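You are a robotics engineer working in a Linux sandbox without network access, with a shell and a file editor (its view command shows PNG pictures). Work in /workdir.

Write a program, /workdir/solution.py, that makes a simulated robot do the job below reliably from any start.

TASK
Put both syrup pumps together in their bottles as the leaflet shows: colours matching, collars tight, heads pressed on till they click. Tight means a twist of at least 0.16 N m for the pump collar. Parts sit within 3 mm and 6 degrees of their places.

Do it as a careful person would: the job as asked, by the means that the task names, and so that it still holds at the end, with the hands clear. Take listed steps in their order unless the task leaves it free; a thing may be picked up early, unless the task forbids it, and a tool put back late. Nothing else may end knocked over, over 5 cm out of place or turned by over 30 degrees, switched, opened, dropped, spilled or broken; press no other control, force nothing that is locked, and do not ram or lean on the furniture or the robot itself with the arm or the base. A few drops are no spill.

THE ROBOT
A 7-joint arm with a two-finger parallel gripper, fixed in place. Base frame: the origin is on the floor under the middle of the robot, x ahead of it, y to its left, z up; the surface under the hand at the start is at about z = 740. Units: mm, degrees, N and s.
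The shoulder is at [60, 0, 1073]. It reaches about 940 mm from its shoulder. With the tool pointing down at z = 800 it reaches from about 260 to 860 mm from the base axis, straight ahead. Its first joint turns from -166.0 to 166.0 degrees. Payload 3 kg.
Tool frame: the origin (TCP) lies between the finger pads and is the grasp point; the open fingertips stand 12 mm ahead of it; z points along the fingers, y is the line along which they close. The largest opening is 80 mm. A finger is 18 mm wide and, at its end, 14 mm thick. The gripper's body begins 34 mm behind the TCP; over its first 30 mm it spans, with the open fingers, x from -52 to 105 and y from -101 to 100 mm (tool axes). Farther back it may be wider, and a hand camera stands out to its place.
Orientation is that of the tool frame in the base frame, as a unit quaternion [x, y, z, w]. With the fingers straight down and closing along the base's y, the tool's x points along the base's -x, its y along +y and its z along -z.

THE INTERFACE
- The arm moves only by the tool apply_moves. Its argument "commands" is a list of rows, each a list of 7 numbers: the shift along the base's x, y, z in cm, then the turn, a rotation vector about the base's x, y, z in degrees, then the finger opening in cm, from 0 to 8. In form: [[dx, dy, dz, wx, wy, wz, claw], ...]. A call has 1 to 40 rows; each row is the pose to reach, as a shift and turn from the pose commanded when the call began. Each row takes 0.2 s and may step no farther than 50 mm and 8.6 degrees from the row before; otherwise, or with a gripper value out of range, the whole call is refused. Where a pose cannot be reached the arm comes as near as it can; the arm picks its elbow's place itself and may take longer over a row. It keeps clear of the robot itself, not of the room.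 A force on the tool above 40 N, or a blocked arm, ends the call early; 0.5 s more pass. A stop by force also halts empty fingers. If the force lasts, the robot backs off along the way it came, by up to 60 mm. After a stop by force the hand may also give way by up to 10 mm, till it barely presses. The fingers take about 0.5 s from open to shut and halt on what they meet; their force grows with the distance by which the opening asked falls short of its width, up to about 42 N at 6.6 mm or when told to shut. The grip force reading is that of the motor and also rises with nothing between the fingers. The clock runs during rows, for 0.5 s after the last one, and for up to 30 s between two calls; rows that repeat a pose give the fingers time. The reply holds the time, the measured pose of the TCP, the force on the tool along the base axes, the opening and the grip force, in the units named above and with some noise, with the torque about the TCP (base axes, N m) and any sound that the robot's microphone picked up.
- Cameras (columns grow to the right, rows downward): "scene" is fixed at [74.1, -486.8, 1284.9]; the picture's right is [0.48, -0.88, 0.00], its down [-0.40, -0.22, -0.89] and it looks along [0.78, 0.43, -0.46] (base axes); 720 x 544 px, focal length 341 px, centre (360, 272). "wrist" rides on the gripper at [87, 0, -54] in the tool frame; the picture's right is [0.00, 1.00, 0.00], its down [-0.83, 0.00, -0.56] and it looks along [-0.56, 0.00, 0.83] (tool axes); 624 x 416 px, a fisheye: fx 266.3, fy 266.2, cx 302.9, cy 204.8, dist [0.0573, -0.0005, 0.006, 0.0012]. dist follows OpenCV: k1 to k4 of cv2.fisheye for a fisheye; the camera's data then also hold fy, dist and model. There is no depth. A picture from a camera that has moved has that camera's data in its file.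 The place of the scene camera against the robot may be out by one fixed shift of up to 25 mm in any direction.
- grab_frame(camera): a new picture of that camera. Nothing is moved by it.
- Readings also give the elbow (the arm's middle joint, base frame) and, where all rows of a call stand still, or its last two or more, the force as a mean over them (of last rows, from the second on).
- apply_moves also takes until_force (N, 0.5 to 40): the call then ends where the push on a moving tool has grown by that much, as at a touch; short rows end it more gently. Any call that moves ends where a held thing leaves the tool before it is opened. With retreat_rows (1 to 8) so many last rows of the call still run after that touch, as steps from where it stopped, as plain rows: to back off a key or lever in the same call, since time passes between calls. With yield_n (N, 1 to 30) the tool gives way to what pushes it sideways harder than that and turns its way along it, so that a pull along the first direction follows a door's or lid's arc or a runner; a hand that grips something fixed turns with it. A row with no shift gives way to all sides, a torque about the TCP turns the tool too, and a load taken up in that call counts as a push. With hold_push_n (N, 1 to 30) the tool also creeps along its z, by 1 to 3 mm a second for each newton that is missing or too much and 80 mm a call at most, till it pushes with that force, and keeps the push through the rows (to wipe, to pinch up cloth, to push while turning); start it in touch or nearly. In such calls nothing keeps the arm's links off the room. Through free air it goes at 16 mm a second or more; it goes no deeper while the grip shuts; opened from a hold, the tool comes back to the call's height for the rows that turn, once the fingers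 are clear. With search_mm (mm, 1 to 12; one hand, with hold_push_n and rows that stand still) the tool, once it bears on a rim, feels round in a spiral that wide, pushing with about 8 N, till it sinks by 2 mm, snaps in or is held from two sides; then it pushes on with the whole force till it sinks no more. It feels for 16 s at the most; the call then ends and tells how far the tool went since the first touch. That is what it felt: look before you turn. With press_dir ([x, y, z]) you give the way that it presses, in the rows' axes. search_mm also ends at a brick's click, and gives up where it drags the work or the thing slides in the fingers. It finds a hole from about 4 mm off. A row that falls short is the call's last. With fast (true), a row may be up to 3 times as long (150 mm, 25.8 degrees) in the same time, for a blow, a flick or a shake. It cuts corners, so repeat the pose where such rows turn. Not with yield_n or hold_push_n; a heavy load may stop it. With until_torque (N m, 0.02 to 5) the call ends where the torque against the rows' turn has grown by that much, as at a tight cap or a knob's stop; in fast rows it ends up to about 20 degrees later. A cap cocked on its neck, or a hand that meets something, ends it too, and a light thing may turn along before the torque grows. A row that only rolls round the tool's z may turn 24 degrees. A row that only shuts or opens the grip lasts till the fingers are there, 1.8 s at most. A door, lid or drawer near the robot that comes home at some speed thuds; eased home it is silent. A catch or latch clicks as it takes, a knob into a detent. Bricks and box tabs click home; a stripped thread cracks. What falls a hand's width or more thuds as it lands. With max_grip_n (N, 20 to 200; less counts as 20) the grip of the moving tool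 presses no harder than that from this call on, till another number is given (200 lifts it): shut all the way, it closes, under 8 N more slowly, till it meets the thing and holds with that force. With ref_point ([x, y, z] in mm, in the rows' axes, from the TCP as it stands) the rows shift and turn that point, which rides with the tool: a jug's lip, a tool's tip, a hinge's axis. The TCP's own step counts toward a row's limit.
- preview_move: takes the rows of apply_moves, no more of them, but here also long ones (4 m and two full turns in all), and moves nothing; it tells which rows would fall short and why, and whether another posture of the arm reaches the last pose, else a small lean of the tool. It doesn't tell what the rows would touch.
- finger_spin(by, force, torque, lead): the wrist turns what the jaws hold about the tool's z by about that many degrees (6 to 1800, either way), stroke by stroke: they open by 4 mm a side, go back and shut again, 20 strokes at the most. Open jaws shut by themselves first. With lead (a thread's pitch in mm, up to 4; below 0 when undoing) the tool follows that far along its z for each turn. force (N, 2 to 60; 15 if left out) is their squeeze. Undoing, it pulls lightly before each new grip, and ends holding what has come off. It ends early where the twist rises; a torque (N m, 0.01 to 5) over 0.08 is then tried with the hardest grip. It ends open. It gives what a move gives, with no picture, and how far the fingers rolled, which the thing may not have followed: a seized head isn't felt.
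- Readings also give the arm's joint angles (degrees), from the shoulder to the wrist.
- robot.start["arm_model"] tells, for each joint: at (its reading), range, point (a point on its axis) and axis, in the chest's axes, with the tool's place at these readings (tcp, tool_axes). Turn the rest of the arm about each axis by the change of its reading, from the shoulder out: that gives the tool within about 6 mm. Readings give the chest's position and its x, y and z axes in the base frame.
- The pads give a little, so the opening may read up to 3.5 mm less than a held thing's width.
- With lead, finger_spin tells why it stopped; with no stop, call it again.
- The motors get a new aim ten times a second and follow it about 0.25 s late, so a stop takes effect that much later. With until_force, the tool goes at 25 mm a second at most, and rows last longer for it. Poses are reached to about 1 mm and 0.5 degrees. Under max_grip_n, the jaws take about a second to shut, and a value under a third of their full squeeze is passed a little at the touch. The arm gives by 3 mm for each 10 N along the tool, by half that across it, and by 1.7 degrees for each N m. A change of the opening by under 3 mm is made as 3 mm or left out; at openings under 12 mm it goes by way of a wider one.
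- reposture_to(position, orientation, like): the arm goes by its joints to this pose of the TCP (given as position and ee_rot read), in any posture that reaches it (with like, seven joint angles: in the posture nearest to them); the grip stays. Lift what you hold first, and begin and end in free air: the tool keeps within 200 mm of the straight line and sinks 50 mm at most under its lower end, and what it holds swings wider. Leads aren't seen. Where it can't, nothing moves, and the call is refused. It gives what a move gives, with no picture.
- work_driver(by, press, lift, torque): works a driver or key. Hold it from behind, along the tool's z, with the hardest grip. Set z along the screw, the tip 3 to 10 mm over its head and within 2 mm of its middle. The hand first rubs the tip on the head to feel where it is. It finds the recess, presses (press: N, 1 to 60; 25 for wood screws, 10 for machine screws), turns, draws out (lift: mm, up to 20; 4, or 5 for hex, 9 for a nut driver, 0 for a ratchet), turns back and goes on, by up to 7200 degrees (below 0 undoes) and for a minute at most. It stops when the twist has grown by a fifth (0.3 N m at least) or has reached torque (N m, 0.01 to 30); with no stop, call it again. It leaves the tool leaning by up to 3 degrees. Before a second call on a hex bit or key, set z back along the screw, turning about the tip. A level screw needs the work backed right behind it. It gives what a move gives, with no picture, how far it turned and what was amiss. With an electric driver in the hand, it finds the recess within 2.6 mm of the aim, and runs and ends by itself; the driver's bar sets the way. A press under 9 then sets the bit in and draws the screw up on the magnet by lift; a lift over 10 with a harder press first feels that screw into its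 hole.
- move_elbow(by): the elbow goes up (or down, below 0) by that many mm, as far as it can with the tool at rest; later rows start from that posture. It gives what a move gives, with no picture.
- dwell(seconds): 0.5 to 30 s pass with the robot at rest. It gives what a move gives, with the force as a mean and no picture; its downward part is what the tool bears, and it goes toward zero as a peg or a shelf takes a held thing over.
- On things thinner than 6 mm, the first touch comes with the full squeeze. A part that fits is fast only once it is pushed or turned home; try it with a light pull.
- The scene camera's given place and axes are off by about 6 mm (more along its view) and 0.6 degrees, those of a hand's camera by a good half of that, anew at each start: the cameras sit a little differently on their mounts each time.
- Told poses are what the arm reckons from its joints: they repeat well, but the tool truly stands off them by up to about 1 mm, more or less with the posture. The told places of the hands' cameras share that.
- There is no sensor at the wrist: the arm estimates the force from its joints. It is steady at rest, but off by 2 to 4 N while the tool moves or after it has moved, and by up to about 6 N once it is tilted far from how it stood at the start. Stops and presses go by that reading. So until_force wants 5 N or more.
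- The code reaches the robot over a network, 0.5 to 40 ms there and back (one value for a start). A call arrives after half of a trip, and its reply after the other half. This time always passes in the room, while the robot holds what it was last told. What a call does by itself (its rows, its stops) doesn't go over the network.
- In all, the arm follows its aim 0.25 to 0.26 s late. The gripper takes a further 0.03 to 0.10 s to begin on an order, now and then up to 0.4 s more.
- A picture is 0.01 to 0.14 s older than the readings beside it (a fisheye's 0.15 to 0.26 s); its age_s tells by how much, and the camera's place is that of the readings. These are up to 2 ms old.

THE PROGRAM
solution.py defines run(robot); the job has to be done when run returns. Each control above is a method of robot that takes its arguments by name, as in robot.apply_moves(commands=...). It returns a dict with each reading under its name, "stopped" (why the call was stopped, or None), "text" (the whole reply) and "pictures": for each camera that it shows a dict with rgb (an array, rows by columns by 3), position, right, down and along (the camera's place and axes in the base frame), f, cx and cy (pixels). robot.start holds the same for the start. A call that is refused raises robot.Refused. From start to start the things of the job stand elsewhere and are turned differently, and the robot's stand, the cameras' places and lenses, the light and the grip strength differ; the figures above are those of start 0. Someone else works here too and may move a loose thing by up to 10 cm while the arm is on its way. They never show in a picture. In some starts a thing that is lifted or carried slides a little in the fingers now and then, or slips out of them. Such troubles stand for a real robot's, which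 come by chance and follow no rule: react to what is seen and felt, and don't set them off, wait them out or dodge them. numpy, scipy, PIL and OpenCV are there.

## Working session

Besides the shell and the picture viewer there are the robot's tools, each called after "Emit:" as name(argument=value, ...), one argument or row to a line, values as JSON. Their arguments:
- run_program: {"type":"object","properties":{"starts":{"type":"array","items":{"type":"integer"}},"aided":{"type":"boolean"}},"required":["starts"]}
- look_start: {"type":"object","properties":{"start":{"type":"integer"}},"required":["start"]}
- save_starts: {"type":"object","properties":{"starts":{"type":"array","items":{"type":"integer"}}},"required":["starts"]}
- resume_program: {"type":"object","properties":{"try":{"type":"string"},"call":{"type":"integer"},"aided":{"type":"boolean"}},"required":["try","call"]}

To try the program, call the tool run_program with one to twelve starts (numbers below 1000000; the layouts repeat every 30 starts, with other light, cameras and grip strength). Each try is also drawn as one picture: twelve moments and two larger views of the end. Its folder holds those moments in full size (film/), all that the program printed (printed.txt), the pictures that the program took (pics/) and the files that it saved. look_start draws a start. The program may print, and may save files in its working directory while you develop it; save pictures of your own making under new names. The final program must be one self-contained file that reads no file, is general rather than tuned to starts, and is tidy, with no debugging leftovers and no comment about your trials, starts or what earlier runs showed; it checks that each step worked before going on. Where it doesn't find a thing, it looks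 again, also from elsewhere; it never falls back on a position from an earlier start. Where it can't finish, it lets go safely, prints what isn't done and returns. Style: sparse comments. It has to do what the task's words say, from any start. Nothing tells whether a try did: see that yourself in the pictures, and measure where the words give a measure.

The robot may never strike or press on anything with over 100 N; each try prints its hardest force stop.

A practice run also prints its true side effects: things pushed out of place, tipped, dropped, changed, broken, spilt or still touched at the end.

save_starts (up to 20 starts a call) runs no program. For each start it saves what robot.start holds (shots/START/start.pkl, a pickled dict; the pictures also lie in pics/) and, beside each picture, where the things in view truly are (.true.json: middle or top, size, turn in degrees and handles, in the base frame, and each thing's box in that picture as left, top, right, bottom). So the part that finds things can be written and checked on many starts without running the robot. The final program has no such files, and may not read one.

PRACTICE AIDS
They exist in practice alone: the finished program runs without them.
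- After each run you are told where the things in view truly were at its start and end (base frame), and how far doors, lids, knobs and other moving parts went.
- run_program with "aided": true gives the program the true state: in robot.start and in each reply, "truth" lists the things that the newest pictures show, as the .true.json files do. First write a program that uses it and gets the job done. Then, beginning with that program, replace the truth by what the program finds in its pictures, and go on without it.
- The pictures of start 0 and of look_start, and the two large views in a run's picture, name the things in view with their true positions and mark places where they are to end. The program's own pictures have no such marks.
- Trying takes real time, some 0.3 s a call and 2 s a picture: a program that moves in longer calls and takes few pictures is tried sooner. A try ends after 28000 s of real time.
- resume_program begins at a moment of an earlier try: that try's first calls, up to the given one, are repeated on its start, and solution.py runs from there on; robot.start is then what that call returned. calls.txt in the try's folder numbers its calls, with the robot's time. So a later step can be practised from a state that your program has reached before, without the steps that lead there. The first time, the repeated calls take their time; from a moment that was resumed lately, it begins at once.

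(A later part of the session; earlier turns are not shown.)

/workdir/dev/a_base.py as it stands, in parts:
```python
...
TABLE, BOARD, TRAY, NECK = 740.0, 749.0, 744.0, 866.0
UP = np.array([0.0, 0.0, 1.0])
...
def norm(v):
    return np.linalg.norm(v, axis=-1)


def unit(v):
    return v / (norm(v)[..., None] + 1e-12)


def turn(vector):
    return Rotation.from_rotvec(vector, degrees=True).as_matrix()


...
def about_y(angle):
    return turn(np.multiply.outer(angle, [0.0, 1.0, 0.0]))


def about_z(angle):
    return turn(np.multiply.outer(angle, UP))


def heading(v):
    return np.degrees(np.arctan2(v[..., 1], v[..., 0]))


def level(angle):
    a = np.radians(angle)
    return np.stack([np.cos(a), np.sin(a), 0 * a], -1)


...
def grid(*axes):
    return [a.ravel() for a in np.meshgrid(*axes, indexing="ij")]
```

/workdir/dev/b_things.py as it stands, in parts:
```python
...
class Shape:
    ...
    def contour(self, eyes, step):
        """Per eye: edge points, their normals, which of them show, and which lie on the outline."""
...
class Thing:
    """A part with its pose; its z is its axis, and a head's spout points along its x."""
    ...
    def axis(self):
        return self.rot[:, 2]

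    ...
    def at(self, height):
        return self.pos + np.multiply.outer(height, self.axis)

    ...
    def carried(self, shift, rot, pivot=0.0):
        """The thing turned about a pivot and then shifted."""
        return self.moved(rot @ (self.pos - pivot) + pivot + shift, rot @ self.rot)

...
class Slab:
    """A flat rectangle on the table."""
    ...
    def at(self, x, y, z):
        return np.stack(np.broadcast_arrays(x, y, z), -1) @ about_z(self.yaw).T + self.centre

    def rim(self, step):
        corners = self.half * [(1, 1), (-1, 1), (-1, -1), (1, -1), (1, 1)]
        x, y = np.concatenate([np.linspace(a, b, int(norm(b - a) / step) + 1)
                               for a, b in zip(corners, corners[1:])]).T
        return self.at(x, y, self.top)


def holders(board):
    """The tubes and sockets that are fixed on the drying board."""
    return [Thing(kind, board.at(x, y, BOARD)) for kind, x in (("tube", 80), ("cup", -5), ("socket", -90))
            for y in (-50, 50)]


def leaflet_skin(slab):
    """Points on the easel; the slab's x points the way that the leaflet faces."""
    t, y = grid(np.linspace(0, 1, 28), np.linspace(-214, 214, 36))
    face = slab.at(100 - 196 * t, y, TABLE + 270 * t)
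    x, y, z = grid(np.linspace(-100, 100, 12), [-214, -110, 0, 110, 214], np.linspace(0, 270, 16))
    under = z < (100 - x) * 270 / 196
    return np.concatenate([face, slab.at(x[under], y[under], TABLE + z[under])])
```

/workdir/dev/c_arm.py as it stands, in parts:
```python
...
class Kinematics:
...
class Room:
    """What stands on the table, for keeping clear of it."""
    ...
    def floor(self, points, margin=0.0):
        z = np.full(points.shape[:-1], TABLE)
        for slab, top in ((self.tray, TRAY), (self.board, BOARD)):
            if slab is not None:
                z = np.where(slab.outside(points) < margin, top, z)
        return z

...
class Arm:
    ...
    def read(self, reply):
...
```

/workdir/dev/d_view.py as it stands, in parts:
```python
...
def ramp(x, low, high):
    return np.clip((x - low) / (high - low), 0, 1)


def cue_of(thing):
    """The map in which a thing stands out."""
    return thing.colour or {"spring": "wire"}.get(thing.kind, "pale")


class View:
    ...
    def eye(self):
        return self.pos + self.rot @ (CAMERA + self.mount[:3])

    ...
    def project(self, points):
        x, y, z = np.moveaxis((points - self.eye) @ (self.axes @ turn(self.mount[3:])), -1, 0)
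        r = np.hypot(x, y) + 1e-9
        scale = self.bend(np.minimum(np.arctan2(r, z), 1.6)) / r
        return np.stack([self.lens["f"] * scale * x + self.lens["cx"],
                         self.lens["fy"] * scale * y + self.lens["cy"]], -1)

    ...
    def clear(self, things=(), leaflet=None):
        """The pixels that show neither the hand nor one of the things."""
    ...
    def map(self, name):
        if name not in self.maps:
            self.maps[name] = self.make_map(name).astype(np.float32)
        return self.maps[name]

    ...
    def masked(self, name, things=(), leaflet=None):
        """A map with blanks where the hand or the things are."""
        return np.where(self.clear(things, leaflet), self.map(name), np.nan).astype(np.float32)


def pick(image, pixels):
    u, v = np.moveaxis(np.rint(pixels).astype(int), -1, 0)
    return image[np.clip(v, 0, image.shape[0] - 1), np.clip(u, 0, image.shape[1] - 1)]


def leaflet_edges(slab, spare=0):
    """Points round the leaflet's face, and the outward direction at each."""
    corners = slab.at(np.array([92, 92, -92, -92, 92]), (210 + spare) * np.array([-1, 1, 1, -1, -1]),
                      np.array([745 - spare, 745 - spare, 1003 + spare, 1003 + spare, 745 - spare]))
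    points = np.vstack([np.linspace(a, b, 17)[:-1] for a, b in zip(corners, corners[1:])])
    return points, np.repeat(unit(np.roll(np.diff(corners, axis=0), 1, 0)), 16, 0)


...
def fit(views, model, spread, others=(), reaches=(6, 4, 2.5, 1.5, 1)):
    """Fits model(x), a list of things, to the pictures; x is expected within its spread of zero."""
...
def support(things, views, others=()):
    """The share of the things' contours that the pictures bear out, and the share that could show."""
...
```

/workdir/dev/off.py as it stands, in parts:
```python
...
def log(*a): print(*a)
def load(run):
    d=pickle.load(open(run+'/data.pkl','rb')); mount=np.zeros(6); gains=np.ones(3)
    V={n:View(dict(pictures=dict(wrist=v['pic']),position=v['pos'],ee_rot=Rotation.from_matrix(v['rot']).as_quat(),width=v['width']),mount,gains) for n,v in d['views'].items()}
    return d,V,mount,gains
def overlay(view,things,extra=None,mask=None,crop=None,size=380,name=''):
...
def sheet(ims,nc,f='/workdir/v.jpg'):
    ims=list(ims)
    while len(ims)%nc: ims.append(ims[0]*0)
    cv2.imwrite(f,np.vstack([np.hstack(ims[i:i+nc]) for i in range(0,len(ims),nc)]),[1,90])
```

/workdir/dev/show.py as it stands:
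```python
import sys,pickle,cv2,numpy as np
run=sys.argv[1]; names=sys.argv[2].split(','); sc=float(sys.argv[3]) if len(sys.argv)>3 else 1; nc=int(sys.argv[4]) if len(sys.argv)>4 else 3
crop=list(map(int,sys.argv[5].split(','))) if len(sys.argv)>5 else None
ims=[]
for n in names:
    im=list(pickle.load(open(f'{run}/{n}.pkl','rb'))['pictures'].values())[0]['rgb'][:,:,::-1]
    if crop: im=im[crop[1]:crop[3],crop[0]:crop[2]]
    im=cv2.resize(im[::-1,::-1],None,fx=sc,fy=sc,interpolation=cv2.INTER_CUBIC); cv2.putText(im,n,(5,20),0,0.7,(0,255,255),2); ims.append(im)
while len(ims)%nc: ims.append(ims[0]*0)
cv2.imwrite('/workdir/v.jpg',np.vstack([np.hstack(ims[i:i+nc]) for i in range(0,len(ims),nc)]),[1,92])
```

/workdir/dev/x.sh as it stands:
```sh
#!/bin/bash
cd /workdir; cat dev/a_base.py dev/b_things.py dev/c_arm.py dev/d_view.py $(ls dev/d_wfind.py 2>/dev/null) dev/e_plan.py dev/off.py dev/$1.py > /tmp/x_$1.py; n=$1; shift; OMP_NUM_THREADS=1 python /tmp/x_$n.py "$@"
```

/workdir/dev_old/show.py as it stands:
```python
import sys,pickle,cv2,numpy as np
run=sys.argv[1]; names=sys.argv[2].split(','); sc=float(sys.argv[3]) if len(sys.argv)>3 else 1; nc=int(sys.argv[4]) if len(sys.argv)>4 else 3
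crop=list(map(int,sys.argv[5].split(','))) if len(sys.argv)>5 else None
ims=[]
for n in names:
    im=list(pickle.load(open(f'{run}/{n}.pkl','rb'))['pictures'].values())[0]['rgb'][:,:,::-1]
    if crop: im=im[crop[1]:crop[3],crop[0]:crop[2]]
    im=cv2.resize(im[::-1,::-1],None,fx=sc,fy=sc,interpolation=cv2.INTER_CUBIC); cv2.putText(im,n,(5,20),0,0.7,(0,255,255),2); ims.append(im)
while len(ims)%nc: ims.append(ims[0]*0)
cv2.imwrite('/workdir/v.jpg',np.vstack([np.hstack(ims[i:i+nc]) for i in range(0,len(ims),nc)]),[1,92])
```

View /workdir/v.jpg

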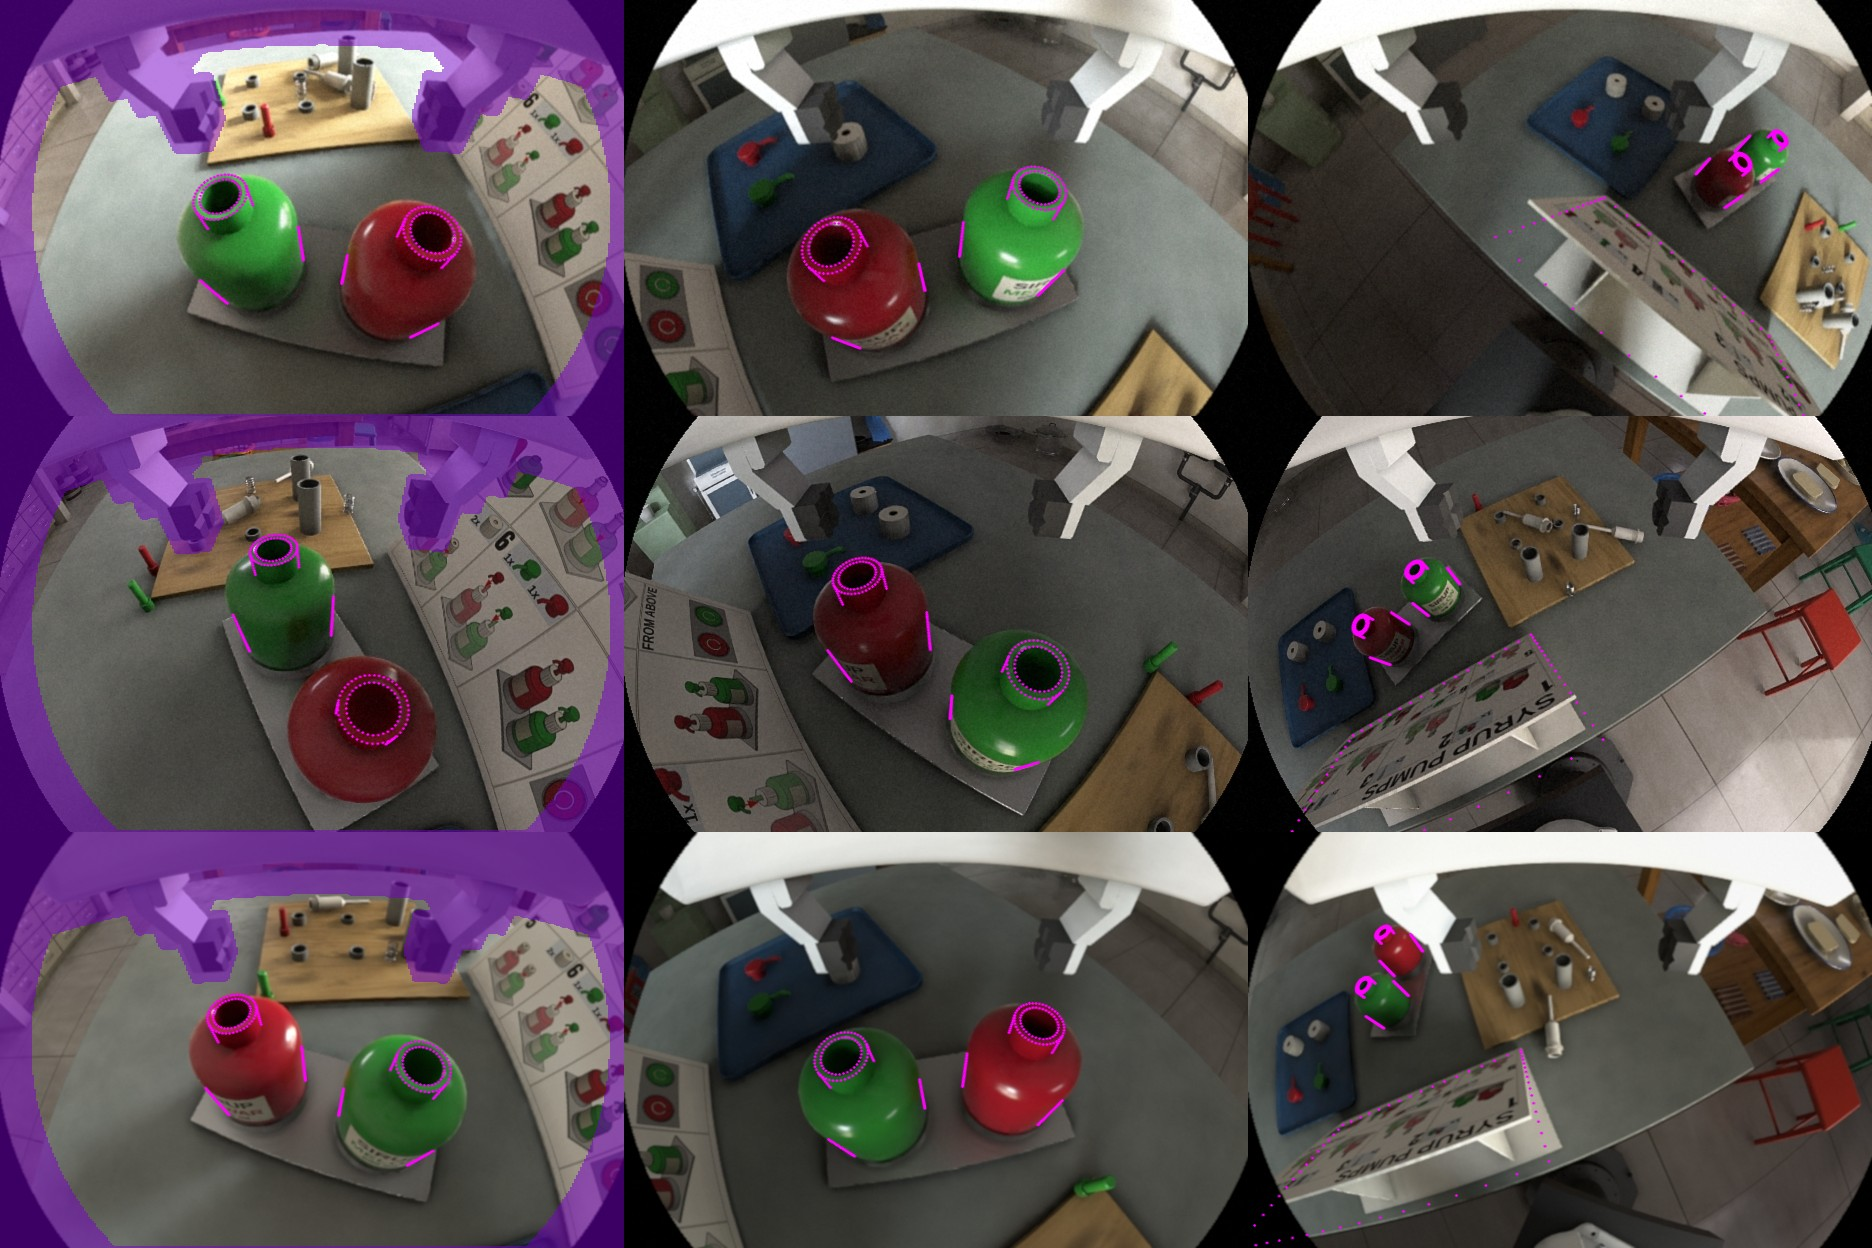

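```bash
cd /workdir && cat > dev/t1.py <<'E'
ims=[]
np.set_printoptions(precision=2)
for s in (0,7,17):
  for names in ('k0 k1 k2 k3','k0 k1 k2 k3 o1 o3 o4 o5','k0 k1 k2 k3 o4 m0','k0 k2 o4'):
    d,V,mount,gains=load(f'runs/010_start{s}')
    st=[t for t in d['truth'] if t['name']=='syrup stand'][0]; S=np.array([*st['centre'][:2],NECK])
    K=[V[i] for i in names.split()]
    best=None
    for sg in (1,-1):
        v=V['o4']; sc=pick(v.map('green'),v.project(S-30*UP+sg*62*level(st['yaw'])+25*level(np.arange(0,360,30.)))).mean()
        if sc>.5: dirn=sg*level(st['yaw'])
    def model(x):
        mount[:]=x[:6]
        return [Thing('bottle',S-62*dirn+[x[6],x[7],0],colour='red'),Thing('bottle',S+62*dirn+[x[8],x[9],0],colour='green')]
    t0=time.time()
    B=fit(K,model,[5,5,5,.5,.5,.5,6,6,6,6],reaches=(14,10,7,5,4,3,2,1.5,1,1))
    print(s,names,mount,(B[0].pos+B[1].pos)/2-S,norm(B[0].pos-B[1].pos).round(2),np.round(support(B,K),2))
E
dev/x.sh t1
```

```text
0 k0 k1 k2 k3 [-4.96 -1.03  1.66 -0.25  0.15  0.17] [-0.92 -0.43  0.  ] 124.92 [0.86 1.  ]
0 k0 k1 k2 k3 o1 o3 o4 o5 [-5.78 -0.57  2.25 -0.08 -0.01  0.31] [-0.89 -0.32  0.  ] 124.31 [0.72 1.  ]
0 k0 k1 k2 k3 o4 m0 [-5.71 -0.7   3.12 -0.27  0.06  0.03] [-0.86 -0.23  0.  ] 123.86 [0.77 0.95]
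0 k0 k2 o4 [-4.76 -0.11  0.99 -0.16 -0.26  0.75] [-1.07 -0.74  0.  ] 125.18 [0.81 1.  ]
7 k0 k1 k2 k3 [ 4.43 -5.05  1.16  0.24  0.15  0.21] [-0.47 -0.41  0.  ] 127.17 [0.83 1.  ]
7 k0 k1 k2 k3 o1 o3 o4 o5 [ 3.43 -5.75  4.69 -0.1   0.43  0.11] [-0.57 -0.48  0.  ] 124.67 [0.72 0.99]
7 k0 k1 k2 k3 o4 m0 [ 3.4  -5.76  5.03 -0.13  0.42  0.14] [-0.55 -0.48  0.  ] 124.51 [0.75 0.97]
7 k0 k2 o4 [ 3.49 -5.23  4.63 -0.12  0.19  0.76] [-0.6  -0.38  0.  ] 124.73 [0.79 1.  ]
17 k0 k1 k2 k3 [ 5.96  0.08 -7.28 -0.03 -0.04  0.02] [-0.58 -0.78  0.  ] 126.17 [0.76 1.  ]
17 k0 k1 k2 k3 o1 o3 o4 o5 [ 5.11 -0.3  -4.83 -0.17  0.09 -0.09] [-0.47 -0.75  0.  ] 124.39 [0.63 1.  ]
17 k0 k1 k2 k3 o4 m0 [ 5.44 -0.96 -5.66 -0.13  0.31 -0.35] [-0.52 -0.77  0.  ] 125.04 [0.71 0.91]
17 k0 k2 o4 [ 5.55 -1.05 -6.19 -0.05  0.31 -0.26] [-0.69 -0.94  0.  ] 125.42 [0.7 1. ]
```

```bash
cd /workdir && python - <<'E'
s=open('/workdir/dev/d_view.py').read()
s=s.replace("np.array([92, 92, -92, -92, 92])","np.array([93, 93, -58, -58, 93])")
open('/workdir/dev/d_view.py','w').write(s)
s=open('/workdir/dev/b_things.py').read()
a=s.index('def leaflet_skin')
s=s[:a]+'''def bottles_at(centre, yaw):
    """The two bottles of the stand; the yaw leads from the red to the green one."""
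    return [Thing("bottle", np.array([*centre[:2], NECK]) + side * level(yaw), about_z(yaw - 90), colour)
            for side, colour in ((-62, "red"), (62, "green"))]


def leaflet_skin(slab):
    """Points on the easel; the slab's x points the way that the leaflet faces."""
    t, y = grid(np.linspace(0, 1, 28), np.linspace(-214, 214, 36))
    face = slab.at(100 - 158 * t, y, TABLE + 270 * t)
    x, y, z = grid(np.linspace(-100, 100, 12), [-214, -110, 0, 110, 214], np.linspace(0, 270, 16))
    under = z < (100 - x) * 270 / 158
    return np.concatenate([face, slab.at(x[under], y[under], TABLE + z[under])])


'''
open('/workdir/dev/b_things.py','w').write(s)
E
cat > dev/d_wfind.py <<'E'
# ---------------------------------------------------------------- finding

def blur(image, size):
    """A Gaussian blur that passes over blanks."""
    known = np.isfinite(image).astype(np.float32)
    return cv2.GaussianBlur(np.nan_to_num(image), (0, 0), size) / (cv2.GaussianBlur(known, (0, 0), size) + 1e-6)


def from_above(views, images, centre, half, step, heights, spot=None):
    """The images merged into one plan of a square; with a spot size, only spots that large remain."""
    across = np.arange(-half, half + 1, step, dtype=float)
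    points = np.stack(np.meshgrid(centre[0] + across, centre[1] + across, indexing="ij"), -1)
    total, count = 0, 1e-3
    for (view, image), z in itertools.product(zip(views, images), heights):
        layer = np.dstack([points, np.full(points.shape[:2], z)])
        value, distance = pick(image, view.project(layer)), norm(layer - view.eye)
        weight = np.isfinite(value) * ramp((view.eye[2] - z) / distance, 0.3, 0.6) * 300 / distance / len(heights)
        if spot:
            value = np.clip(blur(value, spot / step) - blur(value, 3.5 * spot / step), -0.3, 0.7)
        total, count = total + weight * np.nan_to_num(value), count + weight
    return points, (total / (count + 0.15)).astype(np.float32)


def best_placing(points, plans, templates, yaws):
    """Where and how turned the templates, lists of offsets and weights, gather most from the plans."""
    step, best = points[1, 0, 0] - points[0, 0, 0], (-np.inf, None, None)
    for yaw in yaws:
        score = 0
        for plan, (offsets, weights) in zip(plans, templates):
            cells = np.rint((offsets @ about_z(yaw).T)[:, :2] / step).astype(int)
            size = np.abs(cells).max()
            kernel = np.zeros((2 * size + 1,) * 2, np.float32)
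            np.add.at(kernel, tuple((cells + size).T), weights)
            score = score + cv2.filter2D(plan, -1, kernel, borderType=cv2.BORDER_CONSTANT)
        if score.max() > best[0]:
            best = (score.max(), points.reshape(-1, 2)[score.argmax()], yaw)
    return best


def find_stand(views, centre, half):
    plans = [from_above(views, [v.masked(colour) for v in views], centre, half, 5, (822,))
             for colour in ("red", "green")]
    ring = level(np.arange(0, 360, 15.0))
    templates = [(np.vstack([r * ring for r in (20, 32, 62)]) + [side, 0, 0], np.repeat([1, 1, -1], 24) / 96)
                 for side in (-62, 62)]
    score, centre, yaw = best_placing(plans[0][0], [p for _, p in plans], templates, np.arange(0, 360, 4.0))
    log("stand", score, centre, yaw)
    if score < 0.5:
        return None
    return fit(views, lambda x: bottles_at(centre + x[:2], yaw + x[2]), (8, 8, 5), reaches=(12, 8, 6, 5))


def stand_pose(bottles):
    return (bottles[0].pos + bottles[1].pos)[:2] / 2, heading(bottles[1].pos - bottles[0].pos)


def calibrate(views, bottles):
    """Finds the camera's mount together with the bottles."""
    (centre, yaw), mount = stand_pose(bottles), views[0].mount

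    def model(x):
        mount[:] = x[:6]
        return bottles_at(centre + x[6:8], yaw + x[8])

    bottles = fit(views, model, (6, 6, 6, 0.4, 0.4, 0.4, 8, 8, 4), reaches=(14, 10, 7, 5, 4, 3, 2, 1.5, 1, 1))
    return bottles


def find_slab(views, cue, top, centre):
    points, plan = from_above(views, [v.masked(cue) for v in views], centre, 600, 5, (top,))
    bands = [Slab((0, 0), 0, (300 + 2 * d, 280 + 2 * d), 0).rim(10) for d in (-40, -14, -5, 5, 14)]
    weights = np.concatenate([np.full(len(b), w / len(b) / 3) for b, w in zip(bands, (1, 1, 1, -1, -1))])
    score, centre, yaw = best_placing(points, [plan], [(np.vstack(bands), weights)], np.arange(0, 180, 2.0))
    log("slab", cue, score, centre, yaw)
    return Slab(centre, yaw, (300, 280), top) if score > 0.35 else None


def fit_board(views, rough):
    """The board's exact place and its way round, by the holders on it."""
    found = []
    for yaw in rough.yaw + np.arange(0, 360, 90):
        fixed = fit(views, lambda x: holders(Slab(rough.centre[:2] + x[:2], yaw + x[2], (300, 280), BOARD)), (6, 6, 2),
                    reaches=(10, 7, 5, 3, 2))
        found.append((support(fixed, views)[0], len(found), fixed))
    log("board", [round(f[0], 2) for f in found])
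    share, _, fixed = max(found)
    yaw = heading(fixed[0].pos - fixed[4].pos)
    centre = (fixed[0].pos + fixed[1].pos) / 2 - 80 * level(yaw)
    return Slab(centre, yaw, (300, 280), BOARD) if share > 0.35 else None


def find_leaflet(views, board, stand):
    """The leaflet stands behind the work, on the side of the board's tubes."""
    slopes = []
    for view in views:
        light = cv2.GaussianBlur(view.map("pale"), (0, 0), 1.2)
        slope = np.dstack([cv2.Sobel(light, -1, 1, 0), cv2.Sobel(light, -1, 0, 1)]) / 8
        slopes.append(slope / (norm(slope)[..., None] + 0.08) * view.map("open")[..., None])
    centre = board.at(270.0, (np.append(stand, 0) - board.centre) @ level(board.yaw + 90), 0.0)
    yaw, score = board.yaw + 180, 0
    for half, step, swing in ((150, 5, 8), (8, 2, 2)):
        shifts = np.stack(grid(*[np.arange(-half, half + 1.0, step)] * 2, [0.0]), 1)
        found = []
        for a in yaw + np.linspace(-swing, swing, 9):
            points, outward = (v[16::2] for v in leaflet_edges(Slab(centre, a, (193, 420), 1005)))
            total, count = 0, 10
            for view, slope in zip(views, slopes):
                along = view.project(points + np.cross(outward, np.cross(outward[0], outward[8]))) - view.project(points)
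                pixels = view.project(points + shifts[:, None])
                total = total + np.abs((pick(slope, pixels) * (unit(along)[:, ::-1] * [1, -1])).sum(-1)).sum(1)
                count = count + pick(view.map("open"), pixels).sum(1)
            found.append(((total / count).max(), a, (total / count).argmax()))
        score, yaw, i = max(found)
        centre = centre + shifts[i]
    log("leaflet", score)
    return Slab(centre, yaw, (193, 420), 1005) if score > 0.3 else None


# size of the spot that a part makes, its height on the axis, and its axis' height when it lies
SPOTS = {"barrel": (8, -18, 13.5), "spring": (5, 15, 7.7), "plunger": (5, 22, 7.2), "collar": (12, 16.5, 21.5),
         "head": (10, 12, 17)}


def resting(room, kind, colour, place):
    """The poses in which a part may rest at a place."""
    _, height, lift = SPOTS[kind]
    ground = np.array([*place, room.floor(np.array([*place, 0.0]))])
    poses = [] if kind == "barrel" else [Thing(kind, ground, None, colour)]
    for yaw in np.arange(0, 180 if kind in ("spring", "collar") else 360, 6 if kind == "barrel" else 15):
        poses.append(Thing(kind, ground + lift * UP - height * level(yaw), about_z(yaw) @ about_y(90), colour))
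    return poses


def search(views, images, poses, shifts):
    """Scores of the poses, each with its own shifts, by how much the part stands out along its outline."""
    pos, rot, shape = np.array([p.pos for p in poses]), np.array([p.rot for p in poses]), poses[0].shape
    middle = np.array([p.middle for p in poses])[:, None]
    total, count, full = 0, 0, 0
    for view, image in zip(views, images):
        local, normals, _, outline = shape.contour(((view.eye - pos)[:, None] @ rot)[:, 0], 5.0)
        distance = norm(middle[0, 0] - view.eye)
        moves = (view.project(middle + shifts) - view.project(middle))[:, :, None]
        inner, outer = (pick(image, view.project((local + d * normals) @ rot.transpose(0, 2, 1) + pos[:, None])[:, None]
                             + moves) for d in (-2.8, 2.2 + distance / 300))
        contrast = np.clip(inner - outer, -0.5, 1)
        weight = outline[:, None] / outline.sum(1)[:, None, None] * 300 / distance
        total = total + (weight * np.nan_to_num(contrast)).sum(2)
        count = count + (weight * np.isfinite(contrast)).sum(2)
    return total / (count + 0.4)


def best_pose(room, views, images, kind, colour, place):
    poses = resting(room, kind, colour, place)
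    along, across = grid(np.arange(-28.0, 29, 4) if kind == "barrel" else np.arange(-12.0, 13, 3), np.arange(-9.0, 10, 3))
    yaws = np.array([heading(p.axis) for p in poses])[:, None]
    shifts = along[:, None] * level(yaws) + across[:, None] * level(yaws + 90)
    scores = search(views, images, poses, shifts)
    i, j = np.unravel_index(scores.argmax(), scores.shape)
    part = poses[i].carried(shifts[i, j], np.eye(3))
    swing = [(0, 0)] if part.axis[2] > 0.7 else zip(*grid((-4, 0, 4), (-7, 0, 7)))
    poses = [part.carried(0, about_z(a) @ turn(b * part.rot[:, 1]), part.at(SPOTS[kind][1])) for a, b in swing]
    shifts = np.stack(grid(*[np.arange(-4.5, 5, 1.5)] * 2, [-6.0, -3, 0, 3]), 1)
    scores = search(views, images, poses, np.tile(shifts, (len(poses), 1, 1))) - np.abs(shifts[:, 2]) / 500
    i, j = np.unravel_index(scores.argmax(), scores.shape)
    return scores[i, j], poses[i].carried(shifts[j], np.eye(3))


def candidates(room, views, kind, colour, centre, half, skip=()):
    """Likely poses of such a part within a square, with their scores, the best first."""
    cue, size = cue_of(Thing(kind, UP, None, colour)), SPOTS[kind][0]
    images = [v.masked(cue, [t for t in room.things if t not in skip], room.leaflet) for v in views]
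    points, plan = from_above(views, images, centre, half, 4, (754, 766), size)
    peaks = np.argwhere((plan == ndimage.maximum_filter(plan, 7)) & (plan > 0.04))
    found = []
    for i, j in sorted(peaks, key=lambda p: -plan[tuple(p)])[:10]:
        place = np.array([*points[i, j], 760])
        worth = [pick(v.map("open"), v.project(place)) / norm(v.eye - place) for v in views]
        chosen = np.argsort(worth)[-5:]
        found.append(best_pose(room, [views[k] for k in chosen], [images[k] for k in chosen], kind, colour, place[:2]))
    best = []
    for score, part in sorted(found, key=lambda f: -f[0]):
        spine = part.at(np.linspace(part.shape.low, part.shape.high, 9))
        if all(norm(spine - other.at(SPOTS[kind][1])).min() > 12 for _, other in best):
            best.append((score, part))
    return best


E
cat > dev/t2.py <<'E'
ims=[]
for run in sys.argv[1:]:
    d,V,mount,gains=load(run); T=lambda n:[t for t in d['truth'] if t['name']==n]
    print('==',run); t0=time.time()
    room=Room(Kinematics(d['start']))
    O=[V['o%d'%i] for i in range(6)]; K=[V['k%d'%i] for i in range(4)]; M=[V['m%d'%i] for i in range(4)]
    px=np.concatenate([v.rgb[v.clear()] for v in O[:3]]).astype(float)+5
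    gains[:]=np.median(px[:,1:2]/px,0); print('gains',gains*100)
    B=find_stand(O[:3],(550,0),600); print(stand_pose(B),T('syrup stand')[0]['centre'],time.time()-t0)
    B=calibrate(K+O[3:],B); print(mount,stand_pose(B),time.time()-t0)
    for v in V.values(): v.maps.pop('open',0)
    S=stand_pose(B)[0]
    room.tray=find_slab(O,'blue',TRAY,S); print(T('pump tray')[0]['centre'],T('pump tray')[0]['yaw'])
    b=find_slab(O,'wood',BOARD,S); print(time.time()-t0)
    room.board=b=fit_board(O[3:],b); print(b.centre,b.yaw,T('drying board')[0]['centre'],T('drying board')[0]['yaw'],time.time()-t0)
    room.leaflet=l=find_leaflet(O,b,S); print(l.centre,l.yaw,T('syrup pump leaflet')[0]['centre'],T('syrup pump leaflet')[0]['yaw'],time.time()-t0)
    room.things=B+holders(b)
    for kind,colour,n,name in (('head','red',1,'red pump head'),('head','green',1,'green pump head'),('collar',None,2,'pump collar'),('barrel',None,2,'pump barrel'),('plunger','red',1,'red plunger'),('plunger','green',1,'green plunger'),('spring',None,2,'pump spring')):
        C=candidates(room,O[3:]+K+M,kind,colour,S,600)
        print(name,[t['centre'] for t in T(name)],'%.1f'%(time.time()-t0))
        for sc,p in C[:n+2]: print('   %.2f'%sc,p.middle,(p.axis*10).round(),min(norm(p.middle-t['centre']) for t in T(name)).round(1))
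        room.things+=[p for _,p in C[:n]]
    ims+=[overlay(V[n],room.things,leaflet_edges(l)[0]) for n in ('o1','o4','m0')]
sheet(ims,3)
E
dev/x.sh t2 runs/010_start{0,7,17}
```

```text
== runs/010_start0
gains [ 95.3 100.  109.4]
stand 0.80008894 [645.  60.] 336.0
(array([645.4,  60.1]), np.float64(-20.325905325927053)) [650.0, 58.0, 803.0] 3.2599799633026123
[-6.1 -0.3  2.7 -0.1 -0.1  0.3] (array([649.1,  57.7]), np.float64(-21.672137353508194)) 4.942870855331421
slab blue 0.79181117 [609.1 332.7] 0.0
[610.0, 330.0, 746.0] 90.0
slab wood 0.79148036 [ 619.1 -257.3] 0.0
7.750389575958252
board [np.float32(0.21), np.float32(0.12), np.float32(0.51), np.float32(0.12)]
[ 620.7 -261.1    0. ] 179.0560233320502 [623.0, -261.0, 782.0] 89.0 9.195950269699097
leaflet 0.52794260371044
[346.   27.6   0. ] 358.5560233320502 [342.0, 27.0, 873.0] 89.0 11.084395170211792
red pump head [[555.0, 380.0, 756.0]] 13.6
   0.75 [539.6 381.7 756. ] [ 0.  0. 10.] 15.5
   0.34 [ 694.1 -168.3  763. ] [ 1. 10.  0.] 565.7
   0.08 [ 702.1 -209.3  763. ] [ 0. 10.  0.] 607.4
green pump head [[555.0, 280.0, 756.0]] 16.0
   0.70 [541.1 280.2 756. ] [ 0.  0. 10.] 13.9
   0.38 [ 772.5 -268.   763. ] [-9. -3.  0.] 589.6
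pump collar [[670.0, 280.0, 760.0], [670.0, 380.0, 760.0]] 19.3
   0.83 [671.4 279.6 762.5] [ 4.  9. -1.] 2.9
   0.65 [666.4 375.5 765.5] [ 3. 10. -1.] 8.0
   0.48 [ 553.  -278.3  767.5] [-6.  8.  1.] 570.4
   0.37 [441.6 264.7 761.5] [ 1. 10. -1.] 228.9
pump barrel [[549.0, -368.0, 761.0], [581.0, -288.0, 761.0]] 30.1
   0.79 [ 546.4 -367.8  762. ] [9. 5. 1.] 2.8
   0.72 [ 578.4 -288.8  762. ] [-6.  8.  1.] 2.9
   0.39 [715.4  41.3 757. ] [ 9.  4. -1.] 355.7
   0.38 [546.3  93.5 751. ] [ 4.  9. -1.] 383.3
red plunger [[687.0, -160.0, 774.0]] 32.5
   0.81 [ 685.1 -160.8  773.8] [ 0.  0. 10.] 2.0
   0.29 [ 689.7 -181.2  752.9] [-2. 10. -1.] 30.0
green plunger [[766.0, -262.0, 774.0]] 34.7
   0.84 [ 763.6 -262.3  773.8] [ 0.  0. 10.] 2.4
pump spring [[632.0, -247.0, 764.0], [522.0, -228.0, 764.0]] 37.7
   0.49 [ 630.6 -247.8  764. ] [ 0.  0. 10.] 1.6
   0.32 [ 525.6 -218.5  753.7] [5. 9. 0.] 14.5
   0.21 [ 759.1 -125.8  744.7] [10. -1.  1.] 176.7
   0.18 [440.6  11.2 750.7] [-1. 10.  0.] 253.1
== runs/010_start7
gains [ 95.6 100.  106.2]
stand 0.83471847 [570.  45.] 292.0
(array([568.6,  42. ]), np.float64(-71.58214769816162)) [562.0, 42.0, 803.0] 3.424128293991089
[ 3.  -5.7  5.2 -0.1  0.4  0.1] (array([561.5,  41.5]), np.float64(-72.51800755387652)) 5.324907302856445
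slab blue 0.7781069 [611.5 331.5] 0.0
[610.0, 330.0, 746.0] 90.0
slab wood 0.8557714 [ 606.5 -248.5] 0.0
7.983414173126221
board [np.float32(0.27), np.float32(0.05), np.float32(0.7), np.float32(0.08)]
[ 609.  -250.4    0. ] 179.92291006648367 [610.0, -250.0, 782.0] 90.0 9.43639612197876
leaflet 0.5151802412682286
[339.4  71.8   0. ] 359.92291006648367 [334.0, 71.0, 873.0] 90.0 11.573850393295288
red pump head [[555.0, 380.0, 756.0]] 14.3
   0.67 [540. 380. 753.] [ 0.  0. 10.] 15.3
   0.34 [ 778.2 -167.1  757. ] [ -2. -10.   0.] 590.8
   0.09 [ 214.6 -503.7  760. ] [-8. -6.  1.] 947.0
green pump head [[555.0, 280.0, 756.0]] 16.2
   0.75 [541.5 280.  756. ] [ 0.  0. 10.] 13.5
   0.34 [769.  -96.5 751. ] [  1. -10.   0.] 433.1
pump collar [[670.0, 280.0, 760.0], [670.0, 380.0, 760.0]] 18.9
   0.87 [672.5 281.  760.5] [ 0.  0. 10.] 2.7
   0.82 [671.  378.5 763.5] [ 0.  0. 10.] 3.9
   0.63 [570.  146.8 761.5] [9. 4. 1.] 166.6
   0.58 [548.5 -63.3 755.5] [9. 3. 1.] 364.2
pump barrel [[662.0, -245.0, 760.0], [536.0, -388.0, 761.0]] 28.9
   0.84 [ 660.  -245.4  762. ] [-9. -5.  1.] 2.8
   0.71 [ 533.8 -390.5  760. ] [-6. -8. -1.] 3.5
   0.52 [529.3 -28.1 747.5] [ 4. -9.  0.] 254.6
   0.49 [592.2 109.5 750. ] [-4.  9.  1.] 361.5
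red plunger [[769.0, -171.0, 765.0]] 30.7
   0.78 [ 770.  -172.   764.8] [ 0.  0. 10.] 1.4
   0.10 [ 218.3 -515.7  746.9] [ -1. -10.  -1.] 650.0
green plunger [[763.0, -101.0, 765.0]] 32.5
   0.90 [ 761.5 -102.5  764.8] [ 0.  0. 10.] 2.2
pump spring [[463.0, -239.0, 764.0], [620.0, -348.0, 764.0]] 35.0
   0.46 [ 463.  -238.5  764. ] [ 0.  0. 10.] 0.5
   0.37 [ 620.  -347.5  764. ] [ 0.  0. 10.] 0.5
   0.19 [529.5 152.5 755. ] [ 0.  0. 10.] 397.2
   0.19 [ 223.5 -519.   750.7] [ 1. 10.  1.] 368.7
== runs/010_start17
gains [ 96.1 100.  109.8]
stand 0.77435124 [ 620. -365.] 116.0
(array([ 614.8, -359.3]), np.float64(113.24363034306685)) [613.0, -355.0, 803.0] 3.187392234802246
[ 4.9 -0.1 -4.4 -0.2  0.  -0.1] (array([ 612.6, -355.7]), np.float64(113.68490631154137)) 4.838866949081421
slab blue 0.7772471 [777.6 -90.7] 136.0
[771.0, -92.0, 746.0] 45.0
slab wood 0.776052 [ 367.6 -505.7] 136.0
7.557537317276001
board [np.float32(0.56), np.float32(0.05), np.float32(0.17), np.float32(0.05)]
[ 364.9 -507.     0. ] 136.34897505557075 [365.0, -506.0, 782.0] 46.0 9.202290296554565
leaflet 0.5756477648233211
[ 375.1 -119.7    0. ] 315.34897505557075 [370.0, -115.0, 873.0] 46.0 11.244128227233887
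red pump head [[767.0, -17.0, 756.0]] 14.8
   0.71 [756.6  -7.7 756. ] [ 0.  0. 10.] 14.0
   0.44 [ 426.9 -600.5  763. ] [ 9. -4.  0.] 675.5
   0.26 [  30.4 -903.8  757. ] [-5.  9.  1.] 1152.9
green pump head [[696.0, -88.0, 756.0]] 16.9
   0.65 [687.1 -78.2 756. ] [ 0.  0. 10.] 13.2
   0.34 [ 564.6 -502.6  760. ] [-9. -3.  0.] 434.9
pump collar [[778.0, -169.0, 760.0], [849.0, -99.0, 760.0]] 19.8
   0.84 [ 777.  -170.9  765.5] [ 9.  5. -1.] 5.9
   0.71 [856.1 -98.7 754.5] [ 0.  0. 10.] 9.0
   0.50 [ 682.6 -418.2  756.5] [ 0.  0. 10.] 266.9
   0.43 [ 239.5 -381.1  755.5] [9. 4. 0.] 578.8
pump barrel [[301.0, -589.0, 761.0], [257.0, -394.0, 754.0]] 28.8
   0.87 [ 300.9 -587.9  762. ] [ 9. -4.  1.] 1.4
   0.83 [ 255.4 -394.   753.5] [-5.  9.  0.] 1.7
   0.47 [ 681.3 -386.   747.5] [  3. -10.   0.] 424.4
   0.35 [644.4   3.4 756.5] [-8. -6.  0.] 555.0
red plunger [[438.0, -595.0, 774.0]] 31.7
   0.79 [ 436.6 -594.2  776.8] [ 0.  0. 10.] 3.2
   0.24 [  45.6 -932.6  747.2] [-4.  9.  0.] 518.3
   0.15 [770.5 -18.  754.2] [-5.  9.  0.] 666.3
green plunger [[557.0, -497.0, 774.0]] 33.6
   0.81 [ 556.6 -497.2  767.8] [ 0.  0. 10.] 6.3
   0.27 [709.1 -82.4 751.5] [-10.  -2.   1.] 442.2
pump spring [[228.0, -520.0, 764.0], [375.0, -432.0, 764.0]] 36.3
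   0.38 [ 226.1 -519.7  758. ] [ 0.  0. 10.] 6.3
   0.32 [ 187.3 -829.7  747.7] [-7.  7.  1.] 312.8
   0.26 [ 374.1 -430.2  761. ] [ 0.  0. 10.] 3.6
   0.24 [  -2.4 -630.7  758. ] [ 0.  0. 10.] 255.7
```

```bash
cd /workdir && python - <<'E'
import pickle
d=pickle.load(open('runs/010_start0/data.pkl','rb')); print(d['start']['arm_model']['range']); print([k for k in d['start']])
print(open('runs/010_start0/calls.txt').read()[:600])
r=pickle.load(open(__import__('glob').glob('runs/009_start8/*.pkl')[0],'rb')); print(r.keys())
E
ls runs/00[689]_start8; cat dev/m3.py
```

```text
[[-164.0, 164.0], [-99.0, 99.0], [-164.0, 164.0], [6.0, 174.0], [-164.0, 164.0], [-33.0, 179.0], [-209.0, 119.0]]
['stopped', 'text', 'clock', 'position', 'ee_rot', 'contact_force', 'torque', 'width', 'finger_force', 'joint angles', 'elbow', 'chest position', 'chest axes', 'truth', 'pictures', 'arm_model']
1 1.2 s apply_moves
2 3.2 s apply_moves
3 3.2 s grab_frame
4 5.0 s apply_moves
5 5.1 s grab_frame
6 6.9 s apply_moves
7 8.1 s move_elbow
8 9.0 s apply_moves
9 9.1 s grab_frame
10 11.5 s apply_moves
11 12.3 s move_elbow
12 13.3 s apply_moves
13 13.3 s grab_frame
14 15.9 s apply_moves
15 16.0 s grab_frame
16 18.4 s apply_moves
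17 18.4 s grab_frame
18 22.9 s apply_moves
19 22.9 s grab_frame
20 25.7 s apply_moves
21 25.8 s grab_frame
22 28.6 s apply_moves
23 28.6 s grab_frame
24 31.5 s apply_moves
25 31.5 s grab_frame
26 35.8 s apply_moves
27 35.8 s grab_frame
28 38.5 s apply_moves
29 38.5 s grab_
dict_keys(['stopped', 'text', 'taken', 'truth', 'pictures'])
runs/006_start8:
b_at.pkl
b_held.pkl
b_hover.pkl
b_in.pkl
b_low.pkl
b_out.pkl
b_pre.pkl
b_rel.pkl
calls.txt
film
film.png
p_at.pkl
p_held.pkl
p_hover.pkl
p_in.pkl
p_low.pkl
p_out.pkl
p_pre.pkl
p_rel.pkl
pics
printed.txt
s_at.pkl
s_held.pkl
s_hover.pkl
s_in.pkl
s_low.pkl
s_out.pkl
s_pre.pkl
s_rel.pkl
solution.py

runs/008_start8:
c_at.pkl
c_held.pkl
c_hover.pkl
c_low.pkl
c_pre.pkl
c_spin0.pkl
c_spin1.pkl
c_touch.pkl
calls.txt
film
film.png
pics
printed.txt
solution.py

runs/009_start8:
c_held.pkl
c_hover.pkl
c_low.pkl
c_out.pkl
c_pre.pkl
c_t.pkl
c_touch.pkl
calls.txt
film
film.png
h_at.pkl
h_held.pkl
h_hover.pkl
h_in.pkl
h_low.pkl
h_out.pkl
h_pre.pkl
h_touch.pkl
pics
printed.txt
solution.py
def frame(az,tilt): return about_z(az)@about_y(tilt)
def setup(robot):
    room=Room(Kinematics(robot.start)); T={}
    T['G']=Thing('bottle',[631.6,-42.7,866],colour='green'); T['R']=Thing('bottle',[754.5,-32.4,866],colour='red')
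    R=frame(-99.7,85.5); T['b']=Thing('barrel',np.array([660,378,761])+47*R[:,2],R)
    T['s']=Thing('spring',[715,319,749]); T['s2']=Thing('spring',[835,317,749])
    T['p']=Thing('plunger',[456.2,301.8,740],colour='green')
    T['c']=Thing('collar',[630,-280,744]); T['c2']=Thing('collar',[630,-380,744])
    T['h']=Thing('head',[760,-280,744],about_z(180.),'green'); T['h2']=Thing('head',[760,-380,744],about_z(180.),'red')
    for i,y in enumerate((200,300)):
        T['t%d'%i]=Thing('tube',[770,y,749]); T['u%d'%i]=Thing('cup',[685,y,749]); T['v%d'%i]=Thing('socket',[600,y,749])
    room.things=list(T.values()); room.board=Slab([690,250],0.,(300,280),749); room.tray=Slab([690,-330],0.,(300,280),753)
    room.leaflet=Slab([950,-40],180.,(193,420),1005)
    return room,T
YAWS=np.arange(0,360,10.)
def pick(arm,room,part,spot,rise,name,yaws=YAWS):
    g=best_grasp(room,part,spot,yaws,rise)
    arm.opening=g.opening
    arm.travel(g.pos-40*g.rot[:,2],g.rot); snap(arm.robot,name+'_pre')
    arm.line(g.pos,g.rot,until_force=8,step=10); arm.settle(g.pos,g.rot)
    snap(arm.robot,name+'_at')
    g.pos,g.rot=arm.pos,arm.rot
    arm.fingers(0); print(arm.reply['text'])
    arm.held=g.holds(part); room.things.remove(part)
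    arm.shift(70*UP); snap(arm.robot,name+'_held')
    pos,rot,cost=placings(room,arm.held,spot,yaws,rise); i=np.argmin(cost); print('place',cost)
    arm.travel(pos[i]+rise*UP,rot[i]); snap(arm.robot,name+'_hover')
    return pos[i],rot[i]
def drop(arm,name,w):
    snap(arm.robot,name+'_in'); arm.fingers(w); print(arm.reply['text']); arm.held=None; snap(arm.robot,name+'_rel')
    arm.shift(-30*arm.rot[:,2]); arm.shift(30*UP); r=snap(arm.robot,name+'_out')
    print([(t['name'],t['centre'],t['tilt']) for t in r['truth'] if t['centre'][2]>790])

def tr(arm,name):
    r=snap(arm.robot,name); print(name,[(t['name'],t['centre'],t['tilt'],t['yaw']) for t in r['truth'] if t['centre'][2]>790])
def short(r): print('   ',' | '.join(l for l in r['text'].split('\n') if not l.startswith(('chest','elbow','joints allow','ee_rot'))))

def run(robot):
    room,T=setup(robot); arm=Arm(robot,room); N=T['G'].pos
    for k in 'bspc': room.things.remove(T[k])
    room.things+= [Thing('barrel',N),Thing('plunger',N+2*UP),Thing('collar',N-11.5*UP)]
    arm.fingers(0); short(arm.reply)
    for k in range(2):
        arm.rows([[0,0,0,0,0,-1.5*i] for i in range(1,9)],until_torque=0.25+0.05*k); short(arm.reply); tr(arm,'c_t')
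    arm.fingers(62); short(arm.reply)
    arm.shift(70*UP); tr(arm,'c_out')
    p,r=pick(arm,room,T['h'],N+34*UP,35,'h',yaws=np.array([95.]))
    arm.line(p+22*UP,r); tr(arm,'h_low')
    arm.line(p,r,until_force=7,step=3); short(arm.reply); tr(arm,'h_touch')
    for k in range(12):
        arm.rows([[0,0,-1.5,0,0,0]]*3); short(arm.reply)
        if arm.force[2]>30: break
    tr(arm,'h_in')
    arm.fingers(50); arm.shift(40*UP); tr(arm,'h_out')
```

```bash
cd /workdir && mkdir -p /tmp/mix && cp runs/006_start8/*.pkl runs/008_start8/c_*.pkl /tmp/mix/ && cp runs/009_start8/h_*.pkl runs/009_start8/c_out.pkl /tmp/mix/ && python dev/show.py /tmp/mix b_hover,b_out,s_hover,s_low,s_out,p_hover,p_low,p_out,c_hover,c_touch,c_out,h_pre,h_hover,h_low,h_out 1.2 5 150,110,460,416
```

```text
(no output)
```

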